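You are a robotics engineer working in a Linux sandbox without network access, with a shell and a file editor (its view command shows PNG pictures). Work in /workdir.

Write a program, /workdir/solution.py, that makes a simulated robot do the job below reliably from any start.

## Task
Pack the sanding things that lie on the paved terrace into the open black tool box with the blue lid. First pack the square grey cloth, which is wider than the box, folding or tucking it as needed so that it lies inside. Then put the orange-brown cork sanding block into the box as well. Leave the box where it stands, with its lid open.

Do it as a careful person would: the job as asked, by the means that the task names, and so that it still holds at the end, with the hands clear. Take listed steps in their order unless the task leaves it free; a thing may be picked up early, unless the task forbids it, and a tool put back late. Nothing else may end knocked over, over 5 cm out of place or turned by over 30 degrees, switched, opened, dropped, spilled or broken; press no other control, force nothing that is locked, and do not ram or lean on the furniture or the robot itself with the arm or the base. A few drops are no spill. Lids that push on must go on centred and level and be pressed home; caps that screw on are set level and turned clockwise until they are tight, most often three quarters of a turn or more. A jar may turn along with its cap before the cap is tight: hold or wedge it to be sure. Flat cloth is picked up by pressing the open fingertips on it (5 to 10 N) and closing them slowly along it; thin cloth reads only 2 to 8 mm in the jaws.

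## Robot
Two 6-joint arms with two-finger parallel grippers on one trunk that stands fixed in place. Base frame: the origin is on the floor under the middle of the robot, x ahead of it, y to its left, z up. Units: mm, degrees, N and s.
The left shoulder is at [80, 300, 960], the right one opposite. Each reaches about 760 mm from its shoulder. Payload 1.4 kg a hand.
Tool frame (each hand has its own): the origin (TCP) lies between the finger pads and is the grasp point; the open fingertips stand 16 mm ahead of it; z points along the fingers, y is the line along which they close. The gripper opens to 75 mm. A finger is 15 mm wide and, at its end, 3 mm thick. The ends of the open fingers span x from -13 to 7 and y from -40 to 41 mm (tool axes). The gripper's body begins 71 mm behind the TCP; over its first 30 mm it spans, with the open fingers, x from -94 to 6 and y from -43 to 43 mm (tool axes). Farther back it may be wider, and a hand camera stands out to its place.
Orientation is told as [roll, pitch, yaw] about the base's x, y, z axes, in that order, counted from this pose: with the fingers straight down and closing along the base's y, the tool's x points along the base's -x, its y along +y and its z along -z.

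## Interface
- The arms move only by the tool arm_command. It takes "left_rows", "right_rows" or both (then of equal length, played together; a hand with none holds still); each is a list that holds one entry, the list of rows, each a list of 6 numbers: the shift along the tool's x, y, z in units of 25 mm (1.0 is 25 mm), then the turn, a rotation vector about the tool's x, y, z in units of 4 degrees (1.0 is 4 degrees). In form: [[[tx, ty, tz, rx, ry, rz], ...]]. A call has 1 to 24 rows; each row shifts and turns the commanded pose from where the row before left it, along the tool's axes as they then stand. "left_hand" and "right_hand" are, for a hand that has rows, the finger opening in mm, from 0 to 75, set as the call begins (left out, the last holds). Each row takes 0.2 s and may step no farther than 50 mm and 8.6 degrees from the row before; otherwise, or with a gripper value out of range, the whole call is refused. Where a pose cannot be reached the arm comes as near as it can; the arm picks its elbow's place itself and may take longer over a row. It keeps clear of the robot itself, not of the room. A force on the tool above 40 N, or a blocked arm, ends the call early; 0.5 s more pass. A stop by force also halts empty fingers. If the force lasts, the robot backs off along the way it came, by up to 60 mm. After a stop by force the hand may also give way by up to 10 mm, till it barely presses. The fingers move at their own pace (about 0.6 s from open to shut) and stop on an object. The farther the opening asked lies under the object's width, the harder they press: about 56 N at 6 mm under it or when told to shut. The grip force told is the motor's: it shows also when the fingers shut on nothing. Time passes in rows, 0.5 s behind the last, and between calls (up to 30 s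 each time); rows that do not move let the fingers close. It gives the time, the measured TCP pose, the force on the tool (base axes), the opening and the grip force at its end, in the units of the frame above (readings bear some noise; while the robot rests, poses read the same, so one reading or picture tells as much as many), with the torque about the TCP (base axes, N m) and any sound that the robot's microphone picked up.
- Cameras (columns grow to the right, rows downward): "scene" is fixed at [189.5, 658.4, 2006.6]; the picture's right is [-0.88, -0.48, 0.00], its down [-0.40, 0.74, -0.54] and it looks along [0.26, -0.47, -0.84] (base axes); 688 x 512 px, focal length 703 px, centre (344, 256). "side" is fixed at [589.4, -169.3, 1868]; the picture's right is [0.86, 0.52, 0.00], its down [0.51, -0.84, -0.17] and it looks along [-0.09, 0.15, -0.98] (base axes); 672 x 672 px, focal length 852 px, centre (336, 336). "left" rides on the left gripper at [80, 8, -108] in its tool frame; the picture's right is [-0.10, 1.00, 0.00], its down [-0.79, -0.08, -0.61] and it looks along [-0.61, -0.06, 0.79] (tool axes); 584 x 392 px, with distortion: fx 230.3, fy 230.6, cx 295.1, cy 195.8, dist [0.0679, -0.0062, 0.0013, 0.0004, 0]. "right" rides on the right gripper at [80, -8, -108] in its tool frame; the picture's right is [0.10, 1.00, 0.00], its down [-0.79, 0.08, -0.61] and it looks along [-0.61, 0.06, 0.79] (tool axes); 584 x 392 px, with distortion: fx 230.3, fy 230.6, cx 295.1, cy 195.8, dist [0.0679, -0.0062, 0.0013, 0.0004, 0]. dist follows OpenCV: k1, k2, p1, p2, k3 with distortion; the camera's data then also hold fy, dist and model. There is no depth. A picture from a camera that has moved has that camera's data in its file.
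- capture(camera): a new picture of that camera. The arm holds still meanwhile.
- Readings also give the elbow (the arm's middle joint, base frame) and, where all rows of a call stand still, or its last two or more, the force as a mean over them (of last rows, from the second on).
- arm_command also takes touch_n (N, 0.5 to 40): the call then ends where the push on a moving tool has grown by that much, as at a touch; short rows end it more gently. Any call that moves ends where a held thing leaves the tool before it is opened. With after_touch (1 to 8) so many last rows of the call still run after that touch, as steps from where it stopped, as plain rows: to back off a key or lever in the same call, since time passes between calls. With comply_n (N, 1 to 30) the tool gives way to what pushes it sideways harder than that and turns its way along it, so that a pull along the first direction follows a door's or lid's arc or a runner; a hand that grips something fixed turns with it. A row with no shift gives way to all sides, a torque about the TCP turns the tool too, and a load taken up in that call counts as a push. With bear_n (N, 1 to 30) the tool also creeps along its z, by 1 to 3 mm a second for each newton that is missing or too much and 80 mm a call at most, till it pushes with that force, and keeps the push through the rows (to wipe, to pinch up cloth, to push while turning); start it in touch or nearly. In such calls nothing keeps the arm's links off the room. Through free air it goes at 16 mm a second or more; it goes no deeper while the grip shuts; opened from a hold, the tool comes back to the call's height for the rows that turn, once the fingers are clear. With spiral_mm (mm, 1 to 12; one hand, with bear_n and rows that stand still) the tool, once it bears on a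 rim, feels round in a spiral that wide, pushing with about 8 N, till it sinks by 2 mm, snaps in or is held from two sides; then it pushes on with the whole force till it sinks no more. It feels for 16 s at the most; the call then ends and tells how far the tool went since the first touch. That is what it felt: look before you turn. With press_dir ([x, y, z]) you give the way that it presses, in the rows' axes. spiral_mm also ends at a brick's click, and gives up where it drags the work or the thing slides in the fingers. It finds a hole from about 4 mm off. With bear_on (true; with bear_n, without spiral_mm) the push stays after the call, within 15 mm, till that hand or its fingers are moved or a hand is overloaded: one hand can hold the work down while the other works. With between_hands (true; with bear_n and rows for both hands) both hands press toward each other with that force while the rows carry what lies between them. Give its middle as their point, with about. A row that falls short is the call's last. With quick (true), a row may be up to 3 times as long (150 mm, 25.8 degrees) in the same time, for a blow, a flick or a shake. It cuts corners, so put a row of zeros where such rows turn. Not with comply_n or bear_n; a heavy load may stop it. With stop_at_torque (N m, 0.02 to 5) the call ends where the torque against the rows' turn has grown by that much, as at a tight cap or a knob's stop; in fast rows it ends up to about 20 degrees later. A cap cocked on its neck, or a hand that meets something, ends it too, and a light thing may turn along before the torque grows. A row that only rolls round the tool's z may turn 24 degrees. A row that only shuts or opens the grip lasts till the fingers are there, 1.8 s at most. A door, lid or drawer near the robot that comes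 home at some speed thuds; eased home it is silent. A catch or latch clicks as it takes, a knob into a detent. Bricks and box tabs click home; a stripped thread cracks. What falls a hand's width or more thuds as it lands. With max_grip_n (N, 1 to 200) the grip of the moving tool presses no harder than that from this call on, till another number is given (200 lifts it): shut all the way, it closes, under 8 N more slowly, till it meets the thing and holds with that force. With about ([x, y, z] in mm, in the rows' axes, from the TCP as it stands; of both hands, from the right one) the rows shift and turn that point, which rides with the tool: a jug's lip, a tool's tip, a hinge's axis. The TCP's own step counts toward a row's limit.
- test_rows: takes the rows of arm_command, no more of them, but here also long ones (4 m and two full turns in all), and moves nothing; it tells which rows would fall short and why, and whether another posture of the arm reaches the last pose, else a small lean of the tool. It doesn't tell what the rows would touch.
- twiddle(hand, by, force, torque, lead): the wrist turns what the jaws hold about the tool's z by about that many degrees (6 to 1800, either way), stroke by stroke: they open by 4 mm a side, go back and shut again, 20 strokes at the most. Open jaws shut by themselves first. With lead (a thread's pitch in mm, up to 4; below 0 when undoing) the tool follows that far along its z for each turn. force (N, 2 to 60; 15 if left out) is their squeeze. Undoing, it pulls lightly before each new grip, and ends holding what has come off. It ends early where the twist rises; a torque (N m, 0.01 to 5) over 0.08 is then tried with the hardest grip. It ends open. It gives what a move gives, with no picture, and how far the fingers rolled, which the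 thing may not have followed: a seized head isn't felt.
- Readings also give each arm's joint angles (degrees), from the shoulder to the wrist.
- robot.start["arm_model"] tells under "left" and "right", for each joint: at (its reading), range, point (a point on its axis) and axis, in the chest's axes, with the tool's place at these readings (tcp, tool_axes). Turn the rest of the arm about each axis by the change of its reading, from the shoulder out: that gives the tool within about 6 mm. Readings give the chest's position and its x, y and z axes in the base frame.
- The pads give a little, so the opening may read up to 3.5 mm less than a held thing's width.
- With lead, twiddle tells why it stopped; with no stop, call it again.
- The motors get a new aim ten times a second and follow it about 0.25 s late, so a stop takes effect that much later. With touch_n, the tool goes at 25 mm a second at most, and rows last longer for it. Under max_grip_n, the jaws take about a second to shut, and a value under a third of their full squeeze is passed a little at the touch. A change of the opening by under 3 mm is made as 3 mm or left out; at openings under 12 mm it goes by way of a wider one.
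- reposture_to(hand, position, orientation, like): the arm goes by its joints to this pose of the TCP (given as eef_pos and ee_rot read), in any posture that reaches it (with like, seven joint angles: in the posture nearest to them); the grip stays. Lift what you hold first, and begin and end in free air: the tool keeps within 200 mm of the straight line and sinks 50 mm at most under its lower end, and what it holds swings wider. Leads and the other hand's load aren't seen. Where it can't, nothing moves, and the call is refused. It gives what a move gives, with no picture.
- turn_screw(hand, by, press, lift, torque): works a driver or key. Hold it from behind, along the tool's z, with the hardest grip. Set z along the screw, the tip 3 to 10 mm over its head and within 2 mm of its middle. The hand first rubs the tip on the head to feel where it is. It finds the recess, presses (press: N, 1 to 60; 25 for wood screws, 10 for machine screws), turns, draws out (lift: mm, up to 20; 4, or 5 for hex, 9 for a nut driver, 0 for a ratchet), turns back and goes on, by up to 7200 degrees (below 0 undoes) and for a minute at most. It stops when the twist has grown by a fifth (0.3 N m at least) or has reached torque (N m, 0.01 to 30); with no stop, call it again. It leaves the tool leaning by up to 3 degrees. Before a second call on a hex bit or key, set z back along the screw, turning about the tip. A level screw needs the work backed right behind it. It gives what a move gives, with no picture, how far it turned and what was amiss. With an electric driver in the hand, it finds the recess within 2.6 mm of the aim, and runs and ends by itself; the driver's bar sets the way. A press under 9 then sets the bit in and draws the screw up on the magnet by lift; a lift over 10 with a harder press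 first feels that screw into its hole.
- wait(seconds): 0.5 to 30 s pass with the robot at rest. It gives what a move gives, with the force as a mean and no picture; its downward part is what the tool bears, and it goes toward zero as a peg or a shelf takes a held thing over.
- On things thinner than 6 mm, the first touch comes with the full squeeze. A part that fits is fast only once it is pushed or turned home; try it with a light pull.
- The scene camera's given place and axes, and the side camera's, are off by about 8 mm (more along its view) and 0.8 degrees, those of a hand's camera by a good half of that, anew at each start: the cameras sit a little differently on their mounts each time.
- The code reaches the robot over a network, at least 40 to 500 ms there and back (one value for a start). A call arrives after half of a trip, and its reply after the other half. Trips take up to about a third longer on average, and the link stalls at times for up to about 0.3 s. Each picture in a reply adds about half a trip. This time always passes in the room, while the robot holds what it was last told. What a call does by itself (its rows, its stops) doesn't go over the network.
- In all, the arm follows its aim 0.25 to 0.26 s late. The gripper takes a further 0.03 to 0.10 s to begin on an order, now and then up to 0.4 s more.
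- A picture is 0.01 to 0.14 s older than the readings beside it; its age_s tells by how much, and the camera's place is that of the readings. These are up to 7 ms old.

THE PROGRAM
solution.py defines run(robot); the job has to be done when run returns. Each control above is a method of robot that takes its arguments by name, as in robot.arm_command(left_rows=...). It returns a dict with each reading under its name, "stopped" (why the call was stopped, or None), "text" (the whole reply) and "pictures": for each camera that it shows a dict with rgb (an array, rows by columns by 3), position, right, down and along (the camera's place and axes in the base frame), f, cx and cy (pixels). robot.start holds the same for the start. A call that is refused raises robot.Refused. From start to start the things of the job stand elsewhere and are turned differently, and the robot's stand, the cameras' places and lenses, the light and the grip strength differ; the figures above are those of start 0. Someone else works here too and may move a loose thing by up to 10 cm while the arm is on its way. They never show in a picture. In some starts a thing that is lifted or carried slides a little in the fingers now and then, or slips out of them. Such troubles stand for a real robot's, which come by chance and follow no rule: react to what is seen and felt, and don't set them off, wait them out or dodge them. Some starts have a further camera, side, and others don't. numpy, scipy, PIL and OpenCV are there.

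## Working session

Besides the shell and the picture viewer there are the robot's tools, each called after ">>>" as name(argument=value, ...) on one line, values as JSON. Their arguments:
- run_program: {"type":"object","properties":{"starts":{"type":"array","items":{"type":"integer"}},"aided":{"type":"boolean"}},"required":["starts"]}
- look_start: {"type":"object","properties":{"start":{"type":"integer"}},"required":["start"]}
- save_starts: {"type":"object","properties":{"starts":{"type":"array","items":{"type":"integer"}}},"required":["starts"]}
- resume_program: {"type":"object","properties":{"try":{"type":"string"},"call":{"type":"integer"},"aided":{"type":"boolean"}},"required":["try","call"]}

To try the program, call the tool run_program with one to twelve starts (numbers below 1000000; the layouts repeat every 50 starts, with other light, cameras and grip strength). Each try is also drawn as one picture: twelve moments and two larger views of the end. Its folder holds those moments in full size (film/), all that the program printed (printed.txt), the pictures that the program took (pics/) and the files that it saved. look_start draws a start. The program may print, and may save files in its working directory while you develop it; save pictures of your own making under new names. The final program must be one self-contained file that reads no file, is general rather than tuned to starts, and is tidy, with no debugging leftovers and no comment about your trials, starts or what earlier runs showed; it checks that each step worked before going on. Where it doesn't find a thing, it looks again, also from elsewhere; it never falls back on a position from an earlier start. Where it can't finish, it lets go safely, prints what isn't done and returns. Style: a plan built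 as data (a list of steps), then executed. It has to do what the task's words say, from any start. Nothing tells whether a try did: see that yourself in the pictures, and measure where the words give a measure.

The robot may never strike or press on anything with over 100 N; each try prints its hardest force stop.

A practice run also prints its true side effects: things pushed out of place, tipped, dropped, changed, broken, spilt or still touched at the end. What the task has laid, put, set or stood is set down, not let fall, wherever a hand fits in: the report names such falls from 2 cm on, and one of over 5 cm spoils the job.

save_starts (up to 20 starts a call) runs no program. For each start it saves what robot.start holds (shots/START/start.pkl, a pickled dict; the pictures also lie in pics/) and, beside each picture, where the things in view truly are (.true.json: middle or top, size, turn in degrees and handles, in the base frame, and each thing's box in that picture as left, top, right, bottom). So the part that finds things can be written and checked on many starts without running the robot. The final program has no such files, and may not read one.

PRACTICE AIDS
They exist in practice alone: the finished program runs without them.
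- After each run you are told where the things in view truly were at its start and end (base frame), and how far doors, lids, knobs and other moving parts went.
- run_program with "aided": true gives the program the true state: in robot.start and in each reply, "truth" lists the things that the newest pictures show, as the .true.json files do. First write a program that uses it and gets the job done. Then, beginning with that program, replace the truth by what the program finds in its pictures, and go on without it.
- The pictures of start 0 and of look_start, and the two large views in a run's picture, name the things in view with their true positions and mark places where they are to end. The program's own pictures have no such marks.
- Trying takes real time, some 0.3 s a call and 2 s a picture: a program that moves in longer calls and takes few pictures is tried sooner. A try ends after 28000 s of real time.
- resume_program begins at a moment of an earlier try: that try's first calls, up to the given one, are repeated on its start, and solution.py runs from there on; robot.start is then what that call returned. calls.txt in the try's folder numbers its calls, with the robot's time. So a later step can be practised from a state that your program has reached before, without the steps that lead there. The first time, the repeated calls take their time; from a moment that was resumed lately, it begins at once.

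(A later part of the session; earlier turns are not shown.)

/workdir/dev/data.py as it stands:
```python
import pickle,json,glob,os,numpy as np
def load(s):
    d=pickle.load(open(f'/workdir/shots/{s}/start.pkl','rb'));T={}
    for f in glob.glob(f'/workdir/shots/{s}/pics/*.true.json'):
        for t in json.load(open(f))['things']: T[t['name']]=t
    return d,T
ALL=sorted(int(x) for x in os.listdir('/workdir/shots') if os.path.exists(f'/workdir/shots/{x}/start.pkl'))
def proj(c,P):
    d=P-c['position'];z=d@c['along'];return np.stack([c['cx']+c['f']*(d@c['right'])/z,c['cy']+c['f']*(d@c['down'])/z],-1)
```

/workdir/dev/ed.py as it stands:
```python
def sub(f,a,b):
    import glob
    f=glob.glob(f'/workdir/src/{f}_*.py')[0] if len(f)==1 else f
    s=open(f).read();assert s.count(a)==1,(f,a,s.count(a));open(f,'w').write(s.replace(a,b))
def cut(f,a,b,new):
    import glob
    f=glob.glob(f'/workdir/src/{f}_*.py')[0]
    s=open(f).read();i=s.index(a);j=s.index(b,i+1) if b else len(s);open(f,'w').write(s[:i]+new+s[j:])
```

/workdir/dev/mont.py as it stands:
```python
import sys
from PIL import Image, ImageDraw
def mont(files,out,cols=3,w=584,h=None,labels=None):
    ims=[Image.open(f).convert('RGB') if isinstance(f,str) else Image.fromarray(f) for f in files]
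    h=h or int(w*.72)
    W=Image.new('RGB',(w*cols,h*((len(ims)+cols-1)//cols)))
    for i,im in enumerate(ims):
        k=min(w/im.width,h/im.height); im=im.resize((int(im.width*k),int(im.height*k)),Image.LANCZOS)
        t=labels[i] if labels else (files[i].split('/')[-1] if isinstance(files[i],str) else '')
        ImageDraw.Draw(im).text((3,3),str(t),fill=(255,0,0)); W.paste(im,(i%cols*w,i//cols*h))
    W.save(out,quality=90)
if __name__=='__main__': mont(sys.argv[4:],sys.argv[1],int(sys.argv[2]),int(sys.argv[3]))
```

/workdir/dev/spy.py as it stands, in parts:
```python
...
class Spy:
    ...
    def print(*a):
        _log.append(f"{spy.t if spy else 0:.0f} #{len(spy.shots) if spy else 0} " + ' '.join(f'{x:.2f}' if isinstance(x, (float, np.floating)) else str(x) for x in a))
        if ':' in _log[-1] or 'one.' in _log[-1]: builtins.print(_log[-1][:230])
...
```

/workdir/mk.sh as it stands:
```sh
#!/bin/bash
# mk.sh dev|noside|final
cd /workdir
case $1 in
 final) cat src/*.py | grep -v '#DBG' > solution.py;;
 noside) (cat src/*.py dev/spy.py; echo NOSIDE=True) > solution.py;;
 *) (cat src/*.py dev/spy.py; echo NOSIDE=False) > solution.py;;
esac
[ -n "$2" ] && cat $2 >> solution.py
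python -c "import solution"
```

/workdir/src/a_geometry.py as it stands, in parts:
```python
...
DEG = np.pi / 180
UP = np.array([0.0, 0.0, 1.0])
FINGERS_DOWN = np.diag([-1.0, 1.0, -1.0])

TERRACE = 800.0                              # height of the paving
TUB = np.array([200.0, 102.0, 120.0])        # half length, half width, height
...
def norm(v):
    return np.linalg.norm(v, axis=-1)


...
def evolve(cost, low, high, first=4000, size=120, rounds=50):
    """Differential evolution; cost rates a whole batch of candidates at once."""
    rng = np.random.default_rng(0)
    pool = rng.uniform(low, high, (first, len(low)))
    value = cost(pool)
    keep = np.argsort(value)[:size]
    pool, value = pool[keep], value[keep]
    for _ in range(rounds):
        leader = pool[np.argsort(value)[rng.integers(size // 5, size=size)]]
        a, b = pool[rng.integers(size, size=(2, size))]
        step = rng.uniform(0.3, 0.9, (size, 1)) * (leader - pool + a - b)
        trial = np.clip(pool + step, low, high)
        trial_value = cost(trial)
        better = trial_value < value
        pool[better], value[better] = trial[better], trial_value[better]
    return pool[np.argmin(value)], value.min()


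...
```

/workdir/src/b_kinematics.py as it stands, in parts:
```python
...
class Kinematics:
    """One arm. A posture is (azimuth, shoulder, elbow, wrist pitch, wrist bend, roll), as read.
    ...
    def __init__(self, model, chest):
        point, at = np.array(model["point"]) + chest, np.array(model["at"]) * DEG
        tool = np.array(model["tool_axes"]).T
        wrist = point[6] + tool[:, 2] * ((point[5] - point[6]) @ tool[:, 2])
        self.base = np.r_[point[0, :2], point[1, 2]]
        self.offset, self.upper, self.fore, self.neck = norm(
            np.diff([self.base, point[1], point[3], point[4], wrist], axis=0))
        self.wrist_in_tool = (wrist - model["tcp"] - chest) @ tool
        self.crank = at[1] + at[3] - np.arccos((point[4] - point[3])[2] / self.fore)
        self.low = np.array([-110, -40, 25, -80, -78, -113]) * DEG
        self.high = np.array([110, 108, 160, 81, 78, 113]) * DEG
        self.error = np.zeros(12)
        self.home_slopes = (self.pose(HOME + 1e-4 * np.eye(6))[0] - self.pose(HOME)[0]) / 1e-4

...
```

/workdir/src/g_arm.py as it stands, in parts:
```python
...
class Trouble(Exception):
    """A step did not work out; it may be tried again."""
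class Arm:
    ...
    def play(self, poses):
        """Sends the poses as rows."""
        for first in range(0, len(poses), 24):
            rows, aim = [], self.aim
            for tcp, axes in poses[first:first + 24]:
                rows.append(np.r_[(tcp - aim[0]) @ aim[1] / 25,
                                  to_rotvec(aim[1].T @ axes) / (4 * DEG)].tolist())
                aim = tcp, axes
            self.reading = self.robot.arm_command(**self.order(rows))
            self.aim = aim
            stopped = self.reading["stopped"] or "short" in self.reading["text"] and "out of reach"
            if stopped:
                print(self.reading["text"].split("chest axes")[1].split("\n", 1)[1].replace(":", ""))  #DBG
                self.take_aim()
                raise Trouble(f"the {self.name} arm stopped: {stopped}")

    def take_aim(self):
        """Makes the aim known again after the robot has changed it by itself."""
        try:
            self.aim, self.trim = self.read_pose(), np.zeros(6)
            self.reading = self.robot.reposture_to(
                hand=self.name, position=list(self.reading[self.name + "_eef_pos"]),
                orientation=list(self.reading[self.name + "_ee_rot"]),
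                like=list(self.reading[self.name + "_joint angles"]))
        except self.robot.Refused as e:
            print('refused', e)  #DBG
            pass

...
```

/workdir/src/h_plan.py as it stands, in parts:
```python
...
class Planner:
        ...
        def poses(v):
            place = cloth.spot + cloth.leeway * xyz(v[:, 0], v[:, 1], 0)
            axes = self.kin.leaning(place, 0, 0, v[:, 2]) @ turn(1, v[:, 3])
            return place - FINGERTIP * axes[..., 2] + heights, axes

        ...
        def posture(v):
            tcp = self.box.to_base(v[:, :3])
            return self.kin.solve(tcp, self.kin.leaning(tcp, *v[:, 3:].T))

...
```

>>> resume_program(try="012_start50", call=71, aided=true)

```text
start 50: the program ran to its end; ended at 170 s after 4 calls; force stops 0; side effects: rag is still touched; picture: runs/013_start50/film.png
truly, at the start (base frame, mm): rag middle [609.0, 389.0, 803.0], its own corners [[747.0, 524.0, 803.0], [483.0, 528.0, 804.0], [476.0, 261.0, 803.0], [740.0, 258.0, 804.0]], 100% lying open; tool box middle [620.0, 20.0, 861.0], turned -90.0 degrees; sanding block middle [549.0, -259.0, 815.0], turned -56.0 degrees; started screw middle [770.0, -353.0, 845.0], turned -90.0 degrees; wood chip middle [778.0, 254.0, 801.0], turned 10.0 degrees; brown screw box left flap middle [798.0, 414.0, 910.0], turned to 6.0 degrees (shut 0.0, open 110.0); short batten middle [813.0, -353.0, 827.0], turned 0.0 degrees; pointed picket middle [769.0, -516.0, 809.0], turned -90.0 degrees
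truly, at the end (base frame, mm): rag middle [646.0, 110.0, 829.0], its own corners [[608.0, 106.0, 806.0], [640.0, 166.0, 807.0], [565.0, 136.0, 811.0], [582.0, 105.0, 811.0]], 25% lying open; tool box middle [620.0, 20.0, 861.0], turned -90.0 degrees; sanding block middle [549.0, -259.0, 815.0], turned -56.0 degrees; wood chip middle [778.0, 254.0, 801.0], turned 10.0 degrees; tool box lid middle [795.0, 20.0, 1017.0], turned to 105.0 degrees (shut 0.0, open 105.0); wood chip middle [877.0, 303.0, 801.0], turned -40.0 degrees; brown screw box lock tab middle [853.0, 363.0, 912.0], turned to 22.0 degrees (shut -89.0, open 110.0); brown screw box left flap middle [798.0, 414.0, 910.0], turned to 6.0 degrees (shut 0.0, open 110.0); brown screw box middle [863.0, 392.0, 854.0], turned -18.0 degrees; planter end panel middle [1011.0, 111.0, 818.0], turned 1.0 degrees; stray black screw middle [972.0, 262.0, 802.0], turned 39.0 degrees; brown screw box right flap middle [928.0, 370.0, 912.0], turned to 14.0 degrees (shut 0.0, open 110.0); brown screw box lid middle [888.0, 470.0, 913.0], turned to 177.2 degrees (shut 0.0, open 170.0)
truly, parts that move: brown screw box left flap turns from 0 (shut) to 110 (open) degrees: 6 at the start, 6 to 6 on the way, 6 at the end; brown screw box lock tab turns from -89 (shut) to 110 (open) degrees: 22 at the start, 22 to 22 on the way, 22 at the end; tool box lid turns from 0 (shut) to 105 (open) degrees: 105 at the start, 105 to 105 on the way, 105 at the end; brown screw box lid turns from 0 (shut) to 170 (open) degrees: 177.2 at the start, 177.2 to 177.2 on the way, 177.2 at the end; brown screw box right flap turns from 0 (shut) to 110 (open) degrees: 14 at the start, 14 to 14 on the way, 14 at the end; tape hook slides from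 0 (shut) to 56 (open) mm: 56 at the start, 56 to 56 on the way, 56 at the end; outer tape length slides from 0 (shut) to 56 (open) mm: 56 at the start, 56 to 56 on the way, 56 at the end; middle tape length slides from 0 (shut) to 56 (open) mm: 56 at the start, 56 to 56 on the way, 56 at the end
0]
left_ft_force: [3.6, -1.5, -0.7]
left_mean force: [5.07, -2.11, -0.12]
left_ft_torque: [0.02, -0.07, 0.0]
left_gripper_width: 37.0
left_grasp_force: 0.0
left_joint angles: [21.2, 67.7, 0.0, 25.6, 59.9, 88.0, -72.1]
left_elbow: [306.1, 203.9, 1059.9]
left hand out of reach, approached as far as the arm can: row 1 (row 1: the arm can't take that pose from this posture; short by 0.0 mm and 4.0 degrees)
right_eef_pos: [141.7, -600.4, 1042.3]
right_ee_rot: [0.0, -30.0, -75.1]
right_ft_force: [0.0, -0.4, 0.4]
right_mean force: [-0.07, -0.53, 0.21]
right_ft_torque: [0.0, 0.01, -0.02]
right_gripper_width: 74.9
right_grasp_force: 0.0
right_joint angles: [-74.7, -8.2, 0.0, 100.3, 57.9, 90.2, 0.4]
right_elbow: [55.2, -282.9, 1221.0]
left joints allow a turn about the tool's z of: [40.0, 0.0]
chest position: [-0.0, 0.0, 960.2]
chest axes: [[1.0, 0.0, 0.0], [0.0, 1.0, 0.0], [0.0, 0.0, 1.0]] None ['stopped', 'text', 'time', 'left_eef_pos', 'left_ee_rot', 'left_ft_force', 'left_mean force', 'left_ft_torque', 'left_gripper_width', 'left_grasp_force', 'left_joint angles', 'left_elbow', 'left hand out of reach, approached as far as the arm can', 'right_eef_pos', 'right_ee_rot', 'right_ft_force', 'right_mean force', 'right_ft_torque', 'right_gripper_width', 'right_grasp_force', 'right_joint angles', 'right_elbow', "left joints allow a turn about the tool's z of", 'chest position', 'chest axes', 'truth', 'pictures', 'arm_model']
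['time: 167.2', 'right hand out of reach, approached as far as the arm can: row 5 (row 5: joint 4 at its end (1 is at the shoulder); short by 16.0 mm and 0.0 degrees)', "right joints allow a turn about the tool's z of: [130.0, -130.0]"] None [123.0, -536.5, 1157.4]
['time: 168.2', 'right hand out of reach, approached as far as the arm can: row 1 (row 1: joint 4 at its end (1 is at the shoulder); short by 29.0 mm and 0.0 degrees)', "right joints allow a turn about the tool's z of: [130.0, -130.0]"] None [123.1, -536.5, 1157.5]
['time: 169.2', 'right hand out of reach, approached as far as the arm can: row 1 (row 1: joint 4 at its end (1 is at the shoulder); short by 26.0 mm and 0.0 degrees)', "right joints allow a turn about the tool's z of: [130.0, -130.0]"] None [123.3, -536.3, 1157.6]
['time: 170.2', 'right hand out of reach, approached as far as the arm can: row 1 (row 1: joint 4 at its end (1 is at the shoulder); short by 28.0 mm and 0.0 degrees)', "right joints allow a turn about the tool's z of: [130.0, -130.0]"] None [123.3, -535.7, 1158.0]
```

```bash
cd /workdir && cat > solution.py <<'E'
def run(robot):
    print(robot.start["arm_model"]["left"]["range"], robot.start["left_joint angles"], robot.start["left_eef_pos"], robot.start["left_ee_rot"])
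    for row in ([0]*6,[0,0,0,0,0,1],[0,0,0,0,0,-1],[0,0,0,0,0,8],[0,0,0,0,0,-8],[0,0,0,0,0,20],[0,0,-.1,0,0,0],[0,0,.1,0,0,0],[0,.1,0,0,0,0],[0,-.1,0,0,0,0],[0,.3,0,0,0,0],[0,-.3,0,0,0,0]):
        print(row, robot.test_rows(left_rows=[[row]])["text"][:260])
E
```

```text
(no output)
```

>>> resume_program(try="012_start50", call=70, aided=true)

```text
start 50: the program ran to its end; ended at 167 s after 12 calls; force stops 0; side effects: rag is still touched; picture: runs/014_start50/film.png
truly, at the start (base frame, mm): rag middle [609.0, 389.0, 803.0], its own corners [[747.0, 524.0, 803.0], [483.0, 528.0, 804.0], [476.0, 261.0, 803.0], [740.0, 258.0, 804.0]], 100% lying open; tool box middle [620.0, 20.0, 861.0], turned -90.0 degrees; sanding block middle [549.0, -259.0, 815.0], turned -56.0 degrees; started screw middle [770.0, -353.0, 845.0], turned -90.0 degrees; wood chip middle [778.0, 254.0, 801.0], turned 10.0 degrees; brown screw box left flap middle [798.0, 414.0, 910.0], turned to 6.0 degrees (shut 0.0, open 110.0); short batten middle [813.0, -353.0, 827.0], turned 0.0 degrees; pointed picket middle [769.0, -516.0, 809.0], turned -90.0 degrees
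truly, at the end (base frame, mm): rag middle [637.0, 117.0, 846.0], its own corners [[609.0, 106.0, 807.0], [640.0, 167.0, 807.0], [572.0, 130.0, 812.0], [585.0, 100.0, 834.0]], 20% lying open; tool box middle [620.0, 20.0, 861.0], turned -90.0 degrees; sanding block middle [549.0, -259.0, 815.0], turned -56.0 degrees; wood chip middle [778.0, 254.0, 801.0], turned 10.0 degrees; tool box lid middle [795.0, 20.0, 1017.0], turned to 105.0 degrees (shut 0.0, open 105.0); wood chip middle [877.0, 303.0, 801.0], turned -40.0 degrees; brown screw box lock tab middle [853.0, 363.0, 912.0], turned to 22.0 degrees (shut -89.0, open 110.0); brown screw box left flap middle [798.0, 414.0, 910.0], turned to 6.0 degrees (shut 0.0, open 110.0); brown screw box middle [863.0, 392.0, 854.0], turned -18.0 degrees; planter end panel middle [1011.0, 111.0, 818.0], turned 1.0 degrees; stray black screw middle [972.0, 262.0, 802.0], turned 39.0 degrees; brown screw box right flap middle [928.0, 370.0, 912.0], turned to 14.0 degrees (shut 0.0, open 110.0); brown screw box lid middle [888.0, 470.0, 913.0], turned to 177.2 degrees (shut 0.0, open 170.0)
truly, parts that move: brown screw box left flap turns from 0 (shut) to 110 (open) degrees: 6 at the start, 6 to 6 on the way, 6 at the end; brown screw box lock tab turns from -89 (shut) to 110 (open) degrees: 22 at the start, 22 to 22 on the way, 22 at the end; tool box lid turns from 0 (shut) to 105 (open) degrees: 105 at the start, 105 to 105 on the way, 105 at the end; brown screw box lid turns from 0 (shut) to 170 (open) degrees: 177.2 at the start, 177.2 to 177.2 on the way, 177.2 at the end; brown screw box right flap turns from 0 (shut) to 110 (open) degrees: 14 at the start, 14 to 14 on the way, 14 at the end; tape hook slides from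 0 (shut) to 56 (open) mm: 56 at the start, 56 to 56 on the way, 56 at the end; outer tape length slides from 0 (shut) to 56 (open) mm: 56 at the start, 56 to 56 on the way, 56 at the end; middle tape length slides from 0 (shut) to 56 (open) mm: 56 at the start, 56 to 56 on the way, 56 at the end
[[-148.0, 173.0], [-88.0, 118.0], [0.0, 0.0], [2.0, 175.0], [-88.0, 88.0], [2.0, 178.0], [-118.0, 118.0]] [21.2, 67.8, 0.0, 24.6, 62.3, 87.6, -72.2] [634.7, 115.0, 884.7] [23.6, -9.6, -95.9]
[0, 0, 0, 0, 0, 0] every row is in reach
[0, 0, 0, 0, 0, 1] every row is in reach
[0, 0, 0, 0, 0, -1] every row is in reach
[0, 0, 0, 0, 0, 8] every row is in reach
[0, 0, 0, 0, 0, -8] left hand would fall short: row 1 (row 1: the arm can't take that pose from this posture; short by 1.0 mm and 28.0 degrees; no clear posture reaches the last pose from here; it does with the tool turned by [-5.0, -14.0, 1.0] degrees about the base axes)
[0, 0, 0, 0, 0, 20] left hand would fall short: row 1 (row 1: joint 6 at its end (1 is at the shoulder); short by 1.0 mm and 35.0 degrees; no clear posture reaches the last pose from here)
[0, 0, -0.1, 0, 0, 0] every row is in reach
[0, 0, 0.1, 0, 0, 0] every row is in reach
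[0, 0.1, 0, 0, 0, 0] every row is in reach
[0, -0.1, 0, 0, 0, 0] every row is in reach
[0, 0.3, 0, 0, 0, 0] left hand would fall short: row 1 (row 1: the arm can't take that pose from this posture; short by 5.0 mm and 0.0 degrees; no clear posture reaches the last pose from here; it does with the tool turned by [9.0, -11.0, 5.0] degrees about the base axes)
[0, -0.3, 0, 0, 0, 0] every row is in reach
```

```bash
cd /workdir/dev && python - <<'E'
from lib import *
d=load(0)[0];K=Kinematics(d['arm_model']['left'],np.array(d['chest position']));print(K.crank/DEG,K.upper,K.fore)
for e in (20,22,25,28,30,32,35):
    f=e*DEG-K.crank;print(e,np.sqrt(K.upper**2+K.fore**2+2*K.upper*K.fore*np.cos(f)))
m=pickle.load(open('../runs/012_start50/moves.pkl','rb'))
for x in m:
    if 'lower the' in x[1]: print(x[2][-3:]/DEG,x[4]/DEG)
E
cat t_plan.py
```

```text
13.756254197313197 263.9911172748054 252.21122100334873
20 515.4366688589205
22 514.8678336970484
25 513.7207397669474
28 512.2217542552397
30 511.02743347300924
32 509.6775331894023
35 507.3618851054801
[[ 9.  34.6 24.7 42.8  1.3 -1.4]
 [ 8.6 31.5 31.5 39.1  1.8 -1.1]
 [ 8.5 28.4 38.1 34.5  2.  -1.1]] [ 8.6 29.3 38.3 35.8  1.8 -1.1]
[[ 8.7 41.3 30.3 53.2  1.6 -1.2]
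 [ 8.7 42.8 29.3 55.5  1.6 -1.2]
 [ 8.7 43.6 28.8 56.6  1.6 -1.2]] [ 8.6 43.5 29.9 56.3  1.6 -1. ]
[[ 8.7 43.6 28.8 56.6  1.6 -1.2]
 [ 8.7 43.6 28.8 56.6  1.6 -1.2]
 [ 8.7 43.6 28.8 56.6  1.6 -1.2]] [ 8.6 43.8 28.2 57.3  1.5 -1. ]
[[ 8.7 43.6 28.8 56.6  1.6 -1.2]
 [ 8.7 43.6 28.8 56.6  1.6 -1.2]
 [ 8.7 43.6 28.8 56.6  1.6 -1.2]] [ 8.5 43.9 28.2 57.2  1.7 -1. ]
[[-22.4  36.9  24.8  48.4   3.6 -87.2]
 [-23.5  36.9  24.8  49.    3.6 -90.1]
 [-24.   37.   24.8  49.3   3.6 -91.6]] [-23.6  38.7  21.9  50.8   3.7 -89.3]
[[-24.   37.   24.8  49.3   3.6 -91.6]
 [-24.   37.   24.8  49.3   3.6 -91.6]
 [-24.   37.   24.8  49.3   3.6 -91.6]] [-23.6  38.5  22.5  50.5   3.6 -89.3]
[[-21.2  67.2  24.9  63.9  -2.6 -71.9]
 [-21.1  68.3  24.9  63.6  -2.8 -72.3]
 [-21.1  68.9  24.9  63.4  -2.9 -72.4]] [-21.2  67.6  25.1  62.   -2.4 -72.2]
from lib import *
I=lambda v:np.round(v).astype(int)
for s in [int(a) for a in sys.argv[1:]] or ALL:
    d,T=load(s);b=T['tool box'];box=Box(*b['centre'][:2],b['yaw']*DEG);r=Rb();r.start=d;Bf=Belief();R=Arm(r,'right',Bf)
    k=T['sanding block'];blk=Block(*k['centre'][:2],k['yaw']*DEG,800,BLOCK_LOOKS[0]);heap=box.origin+[0,100,0];fine=lambda p:between(p[:-1],p[1:],10);t=time.time()
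    P=Planner(R,box);g,be=P.grip_for(blk,heap);pk,sh,H=P.grasp(blk,g);Q=Planner(R,box,68,H.balls());be=Q.berth_for(H,heap,be);q=Q.rate_berths(H,heap,be)[0];path=Q.climb(q,TRAVEL_HEIGHT)
    print(s,f"grip {I(g[1:]/[1/55,1,DEG,DEG])} at {I(be/[1,1,DEG,DEG,DEG])} pick {P.clearance(pk).min():.0f} place {Q.clearance(q):.0f} {I(Q.clearance(fine(path)).min(1))} sh {I(sh)} q {I(q/DEG)} cost {Q.rate_berths(H,heap,be)[1]:.0f} t {time.time()-t:.1f}",flush=True)
```

```bash
cd /workdir/dev && python - <<'E'
from ed import *
sub('b','[-110, -40, 25, -80, -78, -113]','[-110, -40, 29, -80, -78, -113]')
cut('g','            stopped = self.reading["stopped"] or','    def take_aim','''            stopped = self.reading["stopped"]
            if stopped or "out of reach" in self.reading["text"]:
                print([l for l in self.reading["text"].split("\\n") if not l.startswith(("left_", "right_", "chest", "time"))], self.posture() / DEG)  #DBG
                self.take_aim()
                if stopped or norm(self.aim[0] - poses[-1][0]) > 15:
                    raise Trouble(stopped or f"the {self.name} arm can't reach that far")

''')
sub('a','''    rng = np.random.default_rng(0)
''','')
s=open('../src/a_geometry.py').read().replace('rng.','RANDOM.').replace('''FINGERS_DOWN = np.diag([-1.0, 1.0, -1.0])
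''','''FINGERS_DOWN = np.diag([-1.0, 1.0, -1.0])
RANDOM = np.random.default_rng(0)
''');open('../src/a_geometry.py','w').write(s)
E
(python t_plan.py 2 7 8 9 11 13 >/tmp/o1 & python t_plan.py 15 24 30 31 33 47 > /tmp/o2; wait; cat /tmp/o1 /tmp/o2); cd ..; ./mk.sh
```

```text
2 grip [41 14 16 -8] at [-117    4  -16   -9  -81] pick 59 place 5 [ 6 28] sh [0 0] q [-3 56 51 50 63 76] cost 2641 t 14.0
7 grip [ 28  10 -30  10] at [-93 -34   0 -10 -44] pick 17 place 8 [ 8 15 27] sh [0 0] q [-2 59 54 48 73 82] cost 2430 t 14.4
8 grip [25  6  4  8] at [-11  -4  15  -1 -83] pick 70 place 12 [11 15 16] sh [0 0] q [16 74 30 44 77 60] cost 1073 t 14.1
9 grip [ -6  11 -29   4] at [-110  -30    0   -5  -11] pick 75 place 10 [ 9 23 36] sh [0 0] q [15 69 29 60 36 66] cost 914 t 14.0
11 grip [41 10 19  0] at [-101   13   -3   -2  -81] pick 153 place 13 [15 36] sh [0 0] q [ 2 46 67 60 62 86] cost 920 t 13.9
13 grip [ -5  12 -29  -4] at [-110  -24    0   -3  -12] pick 119 place 10 [ 9 25 34] sh [0 0] q [13 49 67 47 38 70] cost 914 t 13.0
15 grip [37  8 11  2] at [-80 -34  -3  -4 -81] pick 75 place 12 [13 31] sh [0 0] q [17 57 54 48 68 72] cost 977 t 13.6
24 grip [41 12 -8 11] at [-115   31   -1    0  -57] pick 33 place 10 [11 31] sh [0 0] q [ 9 57 48 73 64 90] cost 2123 t 13.8
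30 grip [16  8 -6  3] at [-107  -18    0    1  -40] pick 23 place 17 [17 32 38] sh [0 0] q [14 52 58 54 44 67] cost 1557 t 13.7
31 grip [ 17   9 -14   2] at [-110  -21  180    2   13] pick 31 place 15 [15 25 34 46] sh [0 0] q [20 52 61 52 23 61] cost 575 t 13.9
33 grip [ 10  10 -28   3] at [-111  -29  180    7   10] pick 32 place 10 [ 9 24 37] sh [0 0] q [15 69 29 58 32 64] cost 899 t 13.6
47 grip [ 18   8 -11  -1] at [-102  -26    0   -1  -44] pick 58 place 12 [12 26 36] sh [0 0] q [11 60 47 55 53 70] cost 1812 t 13.1
```

>>> run_program(starts=[11,15,8,7,30,47], aided=true)

```text
start 11: the program ran to its end; ended at 216 s after 94 calls; force stops 0; side effects: none; picture: runs/015_start11/film.png
truly, at the start (base frame, mm): rag middle [509.0, 339.0, 803.0], its own corners [[647.0, 474.0, 803.0], [383.0, 478.0, 804.0], [376.0, 211.0, 803.0], [640.0, 208.0, 804.0]], 100% lying open; tool box middle [541.0, -38.0, 861.0], turned 93.0 degrees; sanding block middle [451.0, -423.0, 815.0], turned -100.0 degrees; started screw middle [670.0, -403.0, 845.0], turned -90.0 degrees; short batten middle [713.0, -403.0, 827.0], turned 0.0 degrees; started screw middle [758.0, -403.0, 845.0], turned -90.0 degrees; brown screw box left flap middle [698.0, 364.0, 910.0], turned to 6.0 degrees (shut 0.0, open 110.0); pointed picket middle [669.0, -566.0, 809.0], turned -90.0 degrees; tool box lid middle [367.0, -47.0, 1017.0], turned to 105.0 degrees (shut 0.0, open 105.0); brown screw box lock tab middle [753.0, 313.0, 912.0], turned to 22.0 degrees (shut -89.0, open 110.0); pointed picket middle [758.0, -566.0, 809.0], turned -90.0 degrees; brown screw box middle [763.0, 342.0, 854.0], turned -18.0 degrees; wood chip middle [669.0, 567.0, 801.0], turned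 25.0 degrees; wood chip middle [777.0, 253.0, 801.0], turned -40.0 degrees; brown screw box lid middle [788.0, 420.0, 913.0], turned to 177.2 degrees (shut 0.0, open 170.0); brown screw box right flap middle [828.0, 320.0, 912.0], turned to 14.0 degrees (shut 0.0, open 110.0)
truly, at the end (base frame, mm): rag middle [529.0, 54.0, 826.0], its own corners [[606.0, 0.0, 807.0], [561.0, 43.0, 807.0], [537.0, 77.0, 808.0], [460.0, 98.0, 816.0]], 31% lying open; tool box middle [541.0, -38.0, 861.0], turned 93.0 degrees; sanding block middle [532.0, -164.0, 859.0], turned 172.0 degrees
truly, parts that move: brown screw box left flap turns from 0 (shut) to 110 (open) degrees: 6 at the start, 6 to 6 on the way, 6 at the end; tool box lid turns from 0 (shut) to 105 (open) degrees: 105 at the start, 105 to 105 on the way, 105 at the end; brown screw box lock tab turns from -89 (shut) to 110 (open) degrees: 22 at the start, 22 to 22 on the way, 22 at the end; brown screw box lid turns from 0 (shut) to 170 (open) degrees: 177.2 at the start, 177.2 to 177.2 on the way, 177.2 at the end; brown screw box right flap turns from 0 (shut) to 110 (open) degrees: 14 at the start, 14 to 14 on the way, 14 at the end; tape hook slides from 0 (shut) to 56 (open) mm: 56 at the start, 56 to 56 on the way, 56 at the end; outer tape length slides from 0 (shut) to 56 (open) mm: 56 at the start, 56 to 56 on the way, 56 at the end; middle tape length slides from 0 (shut) to 56 (open) mm: 56 at the start, 56 to 56 on the way, 56 at the end
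215 #30 Done: the cloth and the sanding block lie in the tool box.

start 15: the program ran to its end; ended at 213 s after 94 calls; force stops 0; side effects: none; picture: runs/015_start15/film.png
truly, at the start (base frame, mm): rag middle [509.0, 439.0, 803.0], its own corners [[647.0, 574.0, 803.0], [383.0, 578.0, 804.0], [376.0, 311.0, 803.0], [640.0, 308.0, 804.0]], 100% lying open; tool box middle [485.0, 80.0, 861.0], turned 103.0 degrees; sanding block middle [488.0, -241.0, 815.0], turned -52.0 degrees; started screw middle [670.0, -303.0, 845.0], turned -90.0 degrees; short batten middle [713.0, -303.0, 827.0], turned 0.0 degrees; pointed picket middle [669.0, -466.0, 809.0], turned -90.0 degrees; brown screw box left flap middle [698.0, 464.0, 910.0], turned to 6.0 degrees (shut 0.0, open 110.0); started screw middle [758.0, -303.0, 845.0], turned -90.0 degrees; tool box lid middle [315.0, 40.0, 1017.0], turned to 105.0 degrees (shut 0.0, open 105.0); brown screw box lock tab middle [753.0, 413.0, 912.0], turned to 22.0 degrees (shut -89.0, open 110.0); brown screw box middle [763.0, 442.0, 854.0], turned -18.0 degrees; pointed picket middle [758.0, -466.0, 809.0], turned -90.0 degrees; brown screw box lid middle [788.0, 520.0, 913.0], turned to 177.2 degrees (shut 0.0, open 170.0)
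truly, at the end (base frame, mm): rag middle [469.0, 172.0, 829.0], its own corners [[493.0, 104.0, 812.0], [504.0, 198.0, 807.0], [406.0, 192.0, 807.0], [404.0, 146.0, 808.0]], 30% lying open; tool box middle [485.0, 80.0, 861.0], turned 103.0 degrees; sanding block middle [536.0, -9.0, 859.0], turned -166.0 degrees
truly, parts that move: brown screw box left flap turns from 0 (shut) to 110 (open) degrees: 6 at the start, 6 to 6 on the way, 6 at the end; tool box lid turns from 0 (shut) to 105 (open) degrees: 105 at the start, 105 to 105 on the way, 105 at the end; brown screw box lock tab turns from -89 (shut) to 110 (open) degrees: 22 at the start, 22 to 22 on the way, 22 at the end; brown screw box lid turns from 0 (shut) to 170 (open) degrees: 177.2 at the start, 177.2 to 177.2 on the way, 177.2 at the end; brown screw box right flap turns from 0 (shut) to 110 (open) degrees: 14 at the start, 14 to 14 on the way, 14 at the end; tape hook slides from 0 (shut) to 56 (open) mm: 56 at the start, 56 to 56 on the way, 56 at the end
212 #31 Done: the cloth and the sanding block lie in the tool box.

start 8: the program ran to its end; ended at 210 s after 78 calls; force stops 0; side effects: none; picture: runs/015_start8/film.png
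truly, at the start (base frame, mm): rag middle [609.0, 439.0, 803.0], its own corners [[747.0, 574.0, 803.0], [483.0, 578.0, 804.0], [476.0, 311.0, 803.0], [740.0, 308.0, 804.0]], 100% lying open; tool box middle [571.0, 44.0, 861.0], turned 85.0 degrees; sanding block middle [549.0, -260.0, 815.0], turned -51.0 degrees; tool box lid middle [397.0, 59.0, 1017.0], turned to 105.0 degrees (shut 0.0, open 105.0); pointed picket middle [769.0, -466.0, 809.0], turned -90.0 degrees; short batten middle [813.0, -303.0, 827.0], turned 0.0 degrees
truly, at the end (base frame, mm): rag middle [551.0, 153.0, 827.0], its own corners [[542.0, 77.0, 809.0], [584.0, 96.0, 807.0], [545.0, 182.0, 807.0], [497.0, 200.0, 825.0]], 25% lying open; tool box middle [571.0, 44.0, 861.0], turned 85.0 degrees; sanding block middle [563.0, -260.0, 815.0], turned -49.0 degrees; started screw middle [770.0, -303.0, 845.0], turned -90.0 degrees; short batten middle [813.0, -303.0, 827.0], turned 0.0 degrees; pointed picket middle [769.0, -466.0, 809.0], turned -90.0 degrees; started screw middle [858.0, -303.0, 845.0], turned -90.0 degrees; pointed picket middle [858.0, -466.0, 809.0], turned -90.0 degrees; short batten middle [959.0, -421.0, 809.0], turned -88.0 degrees; tool box lid middle [397.0, 59.0, 1017.0], turned to 105.0 degrees (shut 0.0, open 105.0)
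truly, parts that move: tool box lid turns from 0 (shut) to 105 (open) degrees: 105 at the start, 105 to 105 on the way, 105 at the end; brown screw box left flap turns from 0 (shut) to 110 (open) degrees: 6 at the start, 6 to 6 on the way, 6 at the end; brown screw box lock tab turns from -89 (shut) to 110 (open) degrees: 22 at the start, 22 to 22 on the way, 22 at the end; brown screw box lid turns from 0 (shut) to 170 (open) degrees: 177.2 at the start, 177.2 to 177.2 on the way, 177.2 at the end; brown screw box right flap turns from 0 (shut) to 110 (open) degrees: 14 at the start, 14 to 14 on the way, 14 at the end; tape hook slides from 0 (shut) to 56 (open) mm: 56 at the start, 56 to 56 on the way, 56 at the end
205 #21 Could not grip the block: the sanding block has been moved
205 #21 lay
    _play(self, poses, *a, **k)
    ~~~~~^^^^^^^^^^^^^^^^^^^^^^
  File "solution.py", line 905, in play
    self.reading = self.robot.arm_command(**self.order(rows))
                   ~~~~~~~~~~~~~~~~~~~~~~^^^^^^^^^^^
205 #21 Could not find the block: row 1 steps farther than a row can; nothing moved
205 #21 lay
    _play(self, poses, *a, **k)
    ~~~~~^^^^^^^^^^^^^^^^^^^^^^
  File "solution.py", line 905, in play
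    self.reading = self.robot.arm_command(**self.order(rows))
                   ~~~~~~~~~~~~~~~~~~~~~~^^^^^^^^^^^
205 #21 Could not look at the packed box: row 1 steps farther than a row can; nothing moved
205 #21 lay
    _play(self, poses, *a, **k)
    ~~~~~^^^^^^^^^^^^^^^^^^^^^^
  File "solution.py", line 905, in play
    self.reading = self.robot.arm_command(**self.order(rows))
                   ~~~~~~~~~~~~~~~~~~~~~~^^^^^^^^^^^
205 #21 Could not look at the packed box: row 1 steps farther than a row can; nothing moved
205 #21 lay
    _play(self, poses, *a, **k)
    ~~~~~^^^^^^^^^^^^^^^^^^^^^^
  File "solution.py", line 905, in play
    self.reading = self.robot.arm_command(**self.order(rows))
                   ~~~~~~~~~~~~~~~~~~~~~~^^^^^^^^^^^
205 #21 Could not look at the packed box: row 1 steps farther than a row can; nothing moved
205 #21 lay
    _play(self, poses, *a, **k)
    ~~~~~^^^^^^^^^^^^^^^^^^^^^^
  File "solution.py", line 905, in play
    self.reading = self.robot.arm_command(**self.order(rows))
                   ~~~~~~~~~~~~~~~~~~~~~~^^^^^^^^^^^
205 #21 Could not look at the packed box: row 1 steps farther than a row can; nothing moved
205 #21 lay
    _play(self, poses, *a, **k)
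    ~~~~~^^^^^^^^^^^^^^^^^^^^^^
  File "solution.py", line 905, in play
    self.reading = self.robot.arm_command(**self.order(rows))
                   ~~~~~~~~~~~~~~~~~~~~~~^^^^^^^^^^^
205 #21 Could not look at the packed box: row 1 steps farther than a row can; nothing moved
205 #21 lay
    _play(self, poses, *a, **k)
    ~~~~~^^^^^^^^^^^^^^^^^^^^^^
  File "solution.py", line 905, in play
    self.reading = self.robot.arm_command(**self.order(rows))
                   ~~~~~~~~~~~~~~~~~~~~~~^^^^^^^^^^^
205 #21 Could not take the hands away: row 1 steps farther than a row can; nothing moved
205 #21 Not done: look at the packed box; see that the block lies inside; see that the cloth still lies inside

start 7: the program ran to its end; ended at 317 s after 142 calls; force stops 0; side effects: none; picture: runs/015_start7/film.png
truly, at the start (base frame, mm): rag middle [559.0, 339.0, 803.0], its own corners [[697.0, 474.0, 803.0], [433.0, 478.0, 804.0], [426.0, 211.0, 803.0], [690.0, 208.0, 804.0]], 100% lying open; tool box middle [588.0, -75.0, 861.0], turned 86.0 degrees; sanding block middle [495.0, -345.0, 815.0], turned 14.0 degrees; wood chip middle [728.0, 204.0, 801.0], turned 10.0 degrees; brown screw box left flap middle [748.0, 364.0, 910.0], turned to 6.0 degrees (shut 0.0, open 110.0); tool box lid middle [414.0, -62.0, 1017.0], turned to 105.0 degrees (shut 0.0, open 105.0); pointed picket middle [719.0, -566.0, 809.0], turned -90.0 degrees; short batten middle [763.0, -403.0, 827.0], turned 0.0 degrees; brown screw box lock tab middle [803.0, 313.0, 912.0], turned to 22.0 degrees (shut -89.0, open 110.0); brown screw box middle [813.0, 342.0, 854.0], turned -18.0 degrees
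truly, at the end (base frame, mm): rag middle [604.0, 6.0, 828.0], its own corners [[581.0, -50.0, 807.0], [681.0, -17.0, 807.0], [588.0, 14.0, 807.0], [538.0, 41.0, 811.0]], 27% lying open; tool box middle [586.0, -74.0, 861.0], turned 85.0 degrees; sanding block middle [595.0, -168.0, 859.0], turned 176.0 degrees
truly, parts that move: brown screw box left flap turns from 0 (shut) to 110 (open) degrees: 6 at the start, 6 to 6 on the way, 6 at the end; tool box lid turns from 0 (shut) to 105 (open) degrees: 105 at the start, 104.8 to 105 on the way, 105 at the end; brown screw box lock tab turns from -89 (shut) to 110 (open) degrees: 22 at the start, 22 to 22 on the way, 22 at the end; brown screw box right flap turns from 0 (shut) to 110 (open) degrees: 14 at the start, 14 to 14 on the way, 14 at the end; brown screw box lid turns from 0 (shut) to 170 (open) degrees: 177.2 at the start, 177.2 to 177.2 on the way, 177.2 at the end; tape hook slides from 0 (shut) to 56 (open) mm: 56 at the start, 56 to 56 on the way, 56 at the end
174 #21 Could not grip the block: the sanding block has been moved
218 #28 ["right joints allow a turn about the tool's z of: [140.0, -100.0]", 'stopped in row 9 (right hand): the held thing left the tool; the commanded pose is now the measured one'] [-10.9  46.7  43.8  81.   -7.9  17.7]
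218 #28 Could not lift the block: stopped in row 9 (right hand): the held thing left the tool; the commanded pose is now the measured one
232 #31 Could not see that the block lies inside: it is not in the box
317 #46 Done: the cloth and the sanding block lie in the tool box.

start 30: the program ran to its end; ended at 181 s after 77 calls; force stops 0; side effects: none; picture: runs/015_start30/film.png
truly, at the start (base frame, mm): rag middle [559.0, 389.0, 803.0], its own corners [[697.0, 524.0, 803.0], [433.0, 528.0, 804.0], [426.0, 261.0, 803.0], [690.0, 258.0, 804.0]], 100% lying open; tool box middle [537.0, 19.0, 861.0], turned 87.0 degrees; sanding block middle [567.0, -280.0, 815.0], turned -56.0 degrees; tool box lid middle [363.0, 29.0, 1017.0], turned to 105.0 degrees (shut 0.0, open 105.0); started screw middle [720.0, -353.0, 845.0], turned -90.0 degrees; brown screw box left flap middle [748.0, 414.0, 910.0], turned to 6.0 degrees (shut 0.0, open 110.0); short batten middle [763.0, -353.0, 827.0], turned 0.0 degrees; pointed picket middle [719.0, -516.0, 809.0], turned -90.0 degrees; brown screw box lock tab middle [803.0, 363.0, 912.0], turned to 22.0 degrees (shut -89.0, open 110.0); started screw middle [808.0, -353.0, 845.0], turned -90.0 degrees; brown screw box middle [813.0, 392.0, 854.0], turned -18.0 degrees; wood chip middle [827.0, 303.0, 801.0], turned -40.0 degrees
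truly, at the end (base frame, mm): rag middle [516.0, 120.0, 827.0], its own corners [[530.0, 53.0, 807.0], [526.0, 93.0, 807.0], [521.0, 108.0, 806.0], [467.0, 81.0, 807.0]], 26% lying open; tool box middle [537.0, 19.0, 861.0], turned 87.0 degrees; sanding block middle [510.0, -285.0, 815.0], turned -56.0 degrees
truly, parts that move: tool box lid turns from 0 (shut) to 105 (open) degrees: 105 at the start, 105 to 105 on the way, 105 at the end; brown screw box left flap turns from 0 (shut) to 110 (open) degrees: 6 at the start, 6 to 6 on the way, 6 at the end; brown screw box lock tab turns from -89 (shut) to 110 (open) degrees: 22 at the start, 22 to 22 on the way, 22 at the end; brown screw box lid turns from 0 (shut) to 170 (open) degrees: 177.2 at the start, 177.2 to 177.2 on the way, 177.2 at the end; brown screw box right flap turns from 0 (shut) to 110 (open) degrees: 14 at the start, 14 to 14 on the way, 14 at the end; tape hook slides from 0 (shut) to 56 (open) mm: 56 at the start, 56 to 56 on the way, 56 at the end; outer tape length slides from 0 (shut) to 56 (open) mm: 56 at the start, 56 to 56 on the way, 56 at the end; inner tape length slides from 0 (shut) to 56 (open) mm: 56 at the start, 56 to 56 on the way, 56 at the end
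169 #21 Could not grip the block: the sanding block has been moved
177 #23 lay
    _play(self, poses, *a, **k)
    ~~~~~^^^^^^^^^^^^^^^^^^^^^^
  File "solution.py", line 905, in play
    self.reading = self.robot.arm_command(**self.order(rows))
                   ~~~~~~~~~~~~~~~~~~~~~~^^^^^^^^^^^
177 #23 Could not find the block: row 1 steps farther than a row can; nothing moved
177 #23 lay
    _play(self, poses, *a, **k)
    ~~~~~^^^^^^^^^^^^^^^^^^^^^^
  File "solution.py", line 905, in play
    self.reading = self.robot.arm_command(**self.order(rows))
                   ~~~~~~~~~~~~~~~~~~~~~~^^^^^^^^^^^
177 #23 Could not look at the packed box: row 1 steps farther than a row can; nothing moved
177 #23 lay
    _play(self, poses, *a, **k)
    ~~~~~^^^^^^^^^^^^^^^^^^^^^^
  File "solution.py", line 905, in play
    self.reading = self.robot.arm_command(**self.order(rows))
                   ~~~~~~~~~~~~~~~~~~~~~~^^^^^^^^^^^
177 #23 Could not look at the packed box: row 1 steps farther than a row can; nothing moved
177 #23 lay
    _play(self, poses, *a, **k)
    ~~~~~^^^^^^^^^^^^^^^^^^^^^^
  File "solution.py", line 905, in play
    self.reading = self.robot.arm_command(**self.order(rows))
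                   ~~~~~~~~~~~~~~~~~~~~~~^^^^^^^^^^^
177 #23 Could not look at the packed box: row 1 steps farther than a row can; nothing moved
177 #23 lay
    _play(self, poses, *a, **k)
    ~~~~~^^^^^^^^^^^^^^^^^^^^^^
  File "solution.py", line 905, in play
    self.reading = self.robot.arm_command(**self.order(rows))
                   ~~~~~~~~~~~~~~~~~~~~~~^^^^^^^^^^^
177 #23 Could not look at the packed box: row 1 steps farther than a row can; nothing moved
177 #23 lay
    _play(self, poses, *a, **k)
    ~~~~~^^^^^^^^^^^^^^^^^^^^^^
  File "solution.py", line 905, in play
    self.reading = self.robot.arm_command(**self.order(rows))
                   ~~~~~~~~~~~~~~~~~~~~~~^^^^^^^^^^^
177 #23 Could not look at the packed box: row 1 steps farther than a row can; nothing moved
181 #23 Not done: look at the packed box; see that the block lies inside; see that the cloth still lies inside

start 47: the program ran to its end; ended at 220 s after 92 calls; force stops 0; side effects: none; picture: runs/015_start47/film.png
truly, at the start (base frame, mm): rag middle [559.0, 389.0, 803.0], its own corners [[697.0, 524.0, 803.0], [433.0, 528.0, 804.0], [426.0, 261.0, 803.0], [690.0, 258.0, 804.0]], 100% lying open; tool box middle [558.0, 14.0, 861.0], turned 89.0 degrees; sanding block middle [490.0, -305.0, 815.0], turned -11.0 degrees; tool box lid middle [383.0, 16.0, 1017.0], turned to 105.0 degrees (shut 0.0, open 105.0); started screw middle [720.0, -353.0, 845.0], turned -90.0 degrees; brown screw box left flap middle [748.0, 414.0, 910.0], turned to 6.0 degrees (shut 0.0, open 110.0); short batten middle [763.0, -353.0, 827.0], turned 0.0 degrees; pointed picket middle [719.0, -516.0, 809.0], turned -90.0 degrees; brown screw box lock tab middle [803.0, 363.0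, 912.0], turned to 22.0 degrees (shut -89.0, open 110.0); started screw middle [808.0, -353.0, 845.0], turned -90.0 degrees; brown screw box middle [813.0, 392.0, 854.0], turned -18.0 degrees; wood chip middle [827.0, 303.0, 801.0], turned -40.0 degrees
truly, at the end (base frame, mm): rag middle [556.0, 110.0, 839.0], its own corners [[621.0, 76.0, 808.0], [561.0, 77.0, 806.0], [548.0, 132.0, 807.0], [509.0, 165.0, 819.0]], 21% lying open; tool box middle [558.0, 14.0, 861.0], turned 89.0 degrees; sanding block middle [588.0, -93.0, 819.0], turned 92.0 degrees
truly, parts that move: tool box lid turns from 0 (shut) to 105 (open) degrees: 105 at the start, 105 to 105 on the way, 105 at the end; brown screw box left flap turns from 0 (shut) to 110 (open) degrees: 6 at the start, 6 to 6 on the way, 6 at the end; brown screw box lock tab turns from -89 (shut) to 110 (open) degrees: 22 at the start, 22 to 22 on the way, 22 at the end; brown screw box lid turns from 0 (shut) to 170 (open) degrees: 177.2 at the start, 177.2 to 177.2 on the way, 177.2 at the end; brown screw box right flap turns from 0 (shut) to 110 (open) degrees: 14 at the start, 14 to 14 on the way, 14 at the end; tape hook slides from 0 (shut) to 56 (open) mm: 56 at the start, 56 to 56 on the way, 56 at the end; outer tape length slides from 0 (shut) to 56 (open) mm: 56 at the start, 56 to 56 on the way, 56 at the end; middle tape length slides from 0 (shut) to 56 (open) mm: 56 at the start, 56 to 56 on the way, 56 at the end
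220 #30 Done: the cloth and the sanding block lie in the tool box.
```

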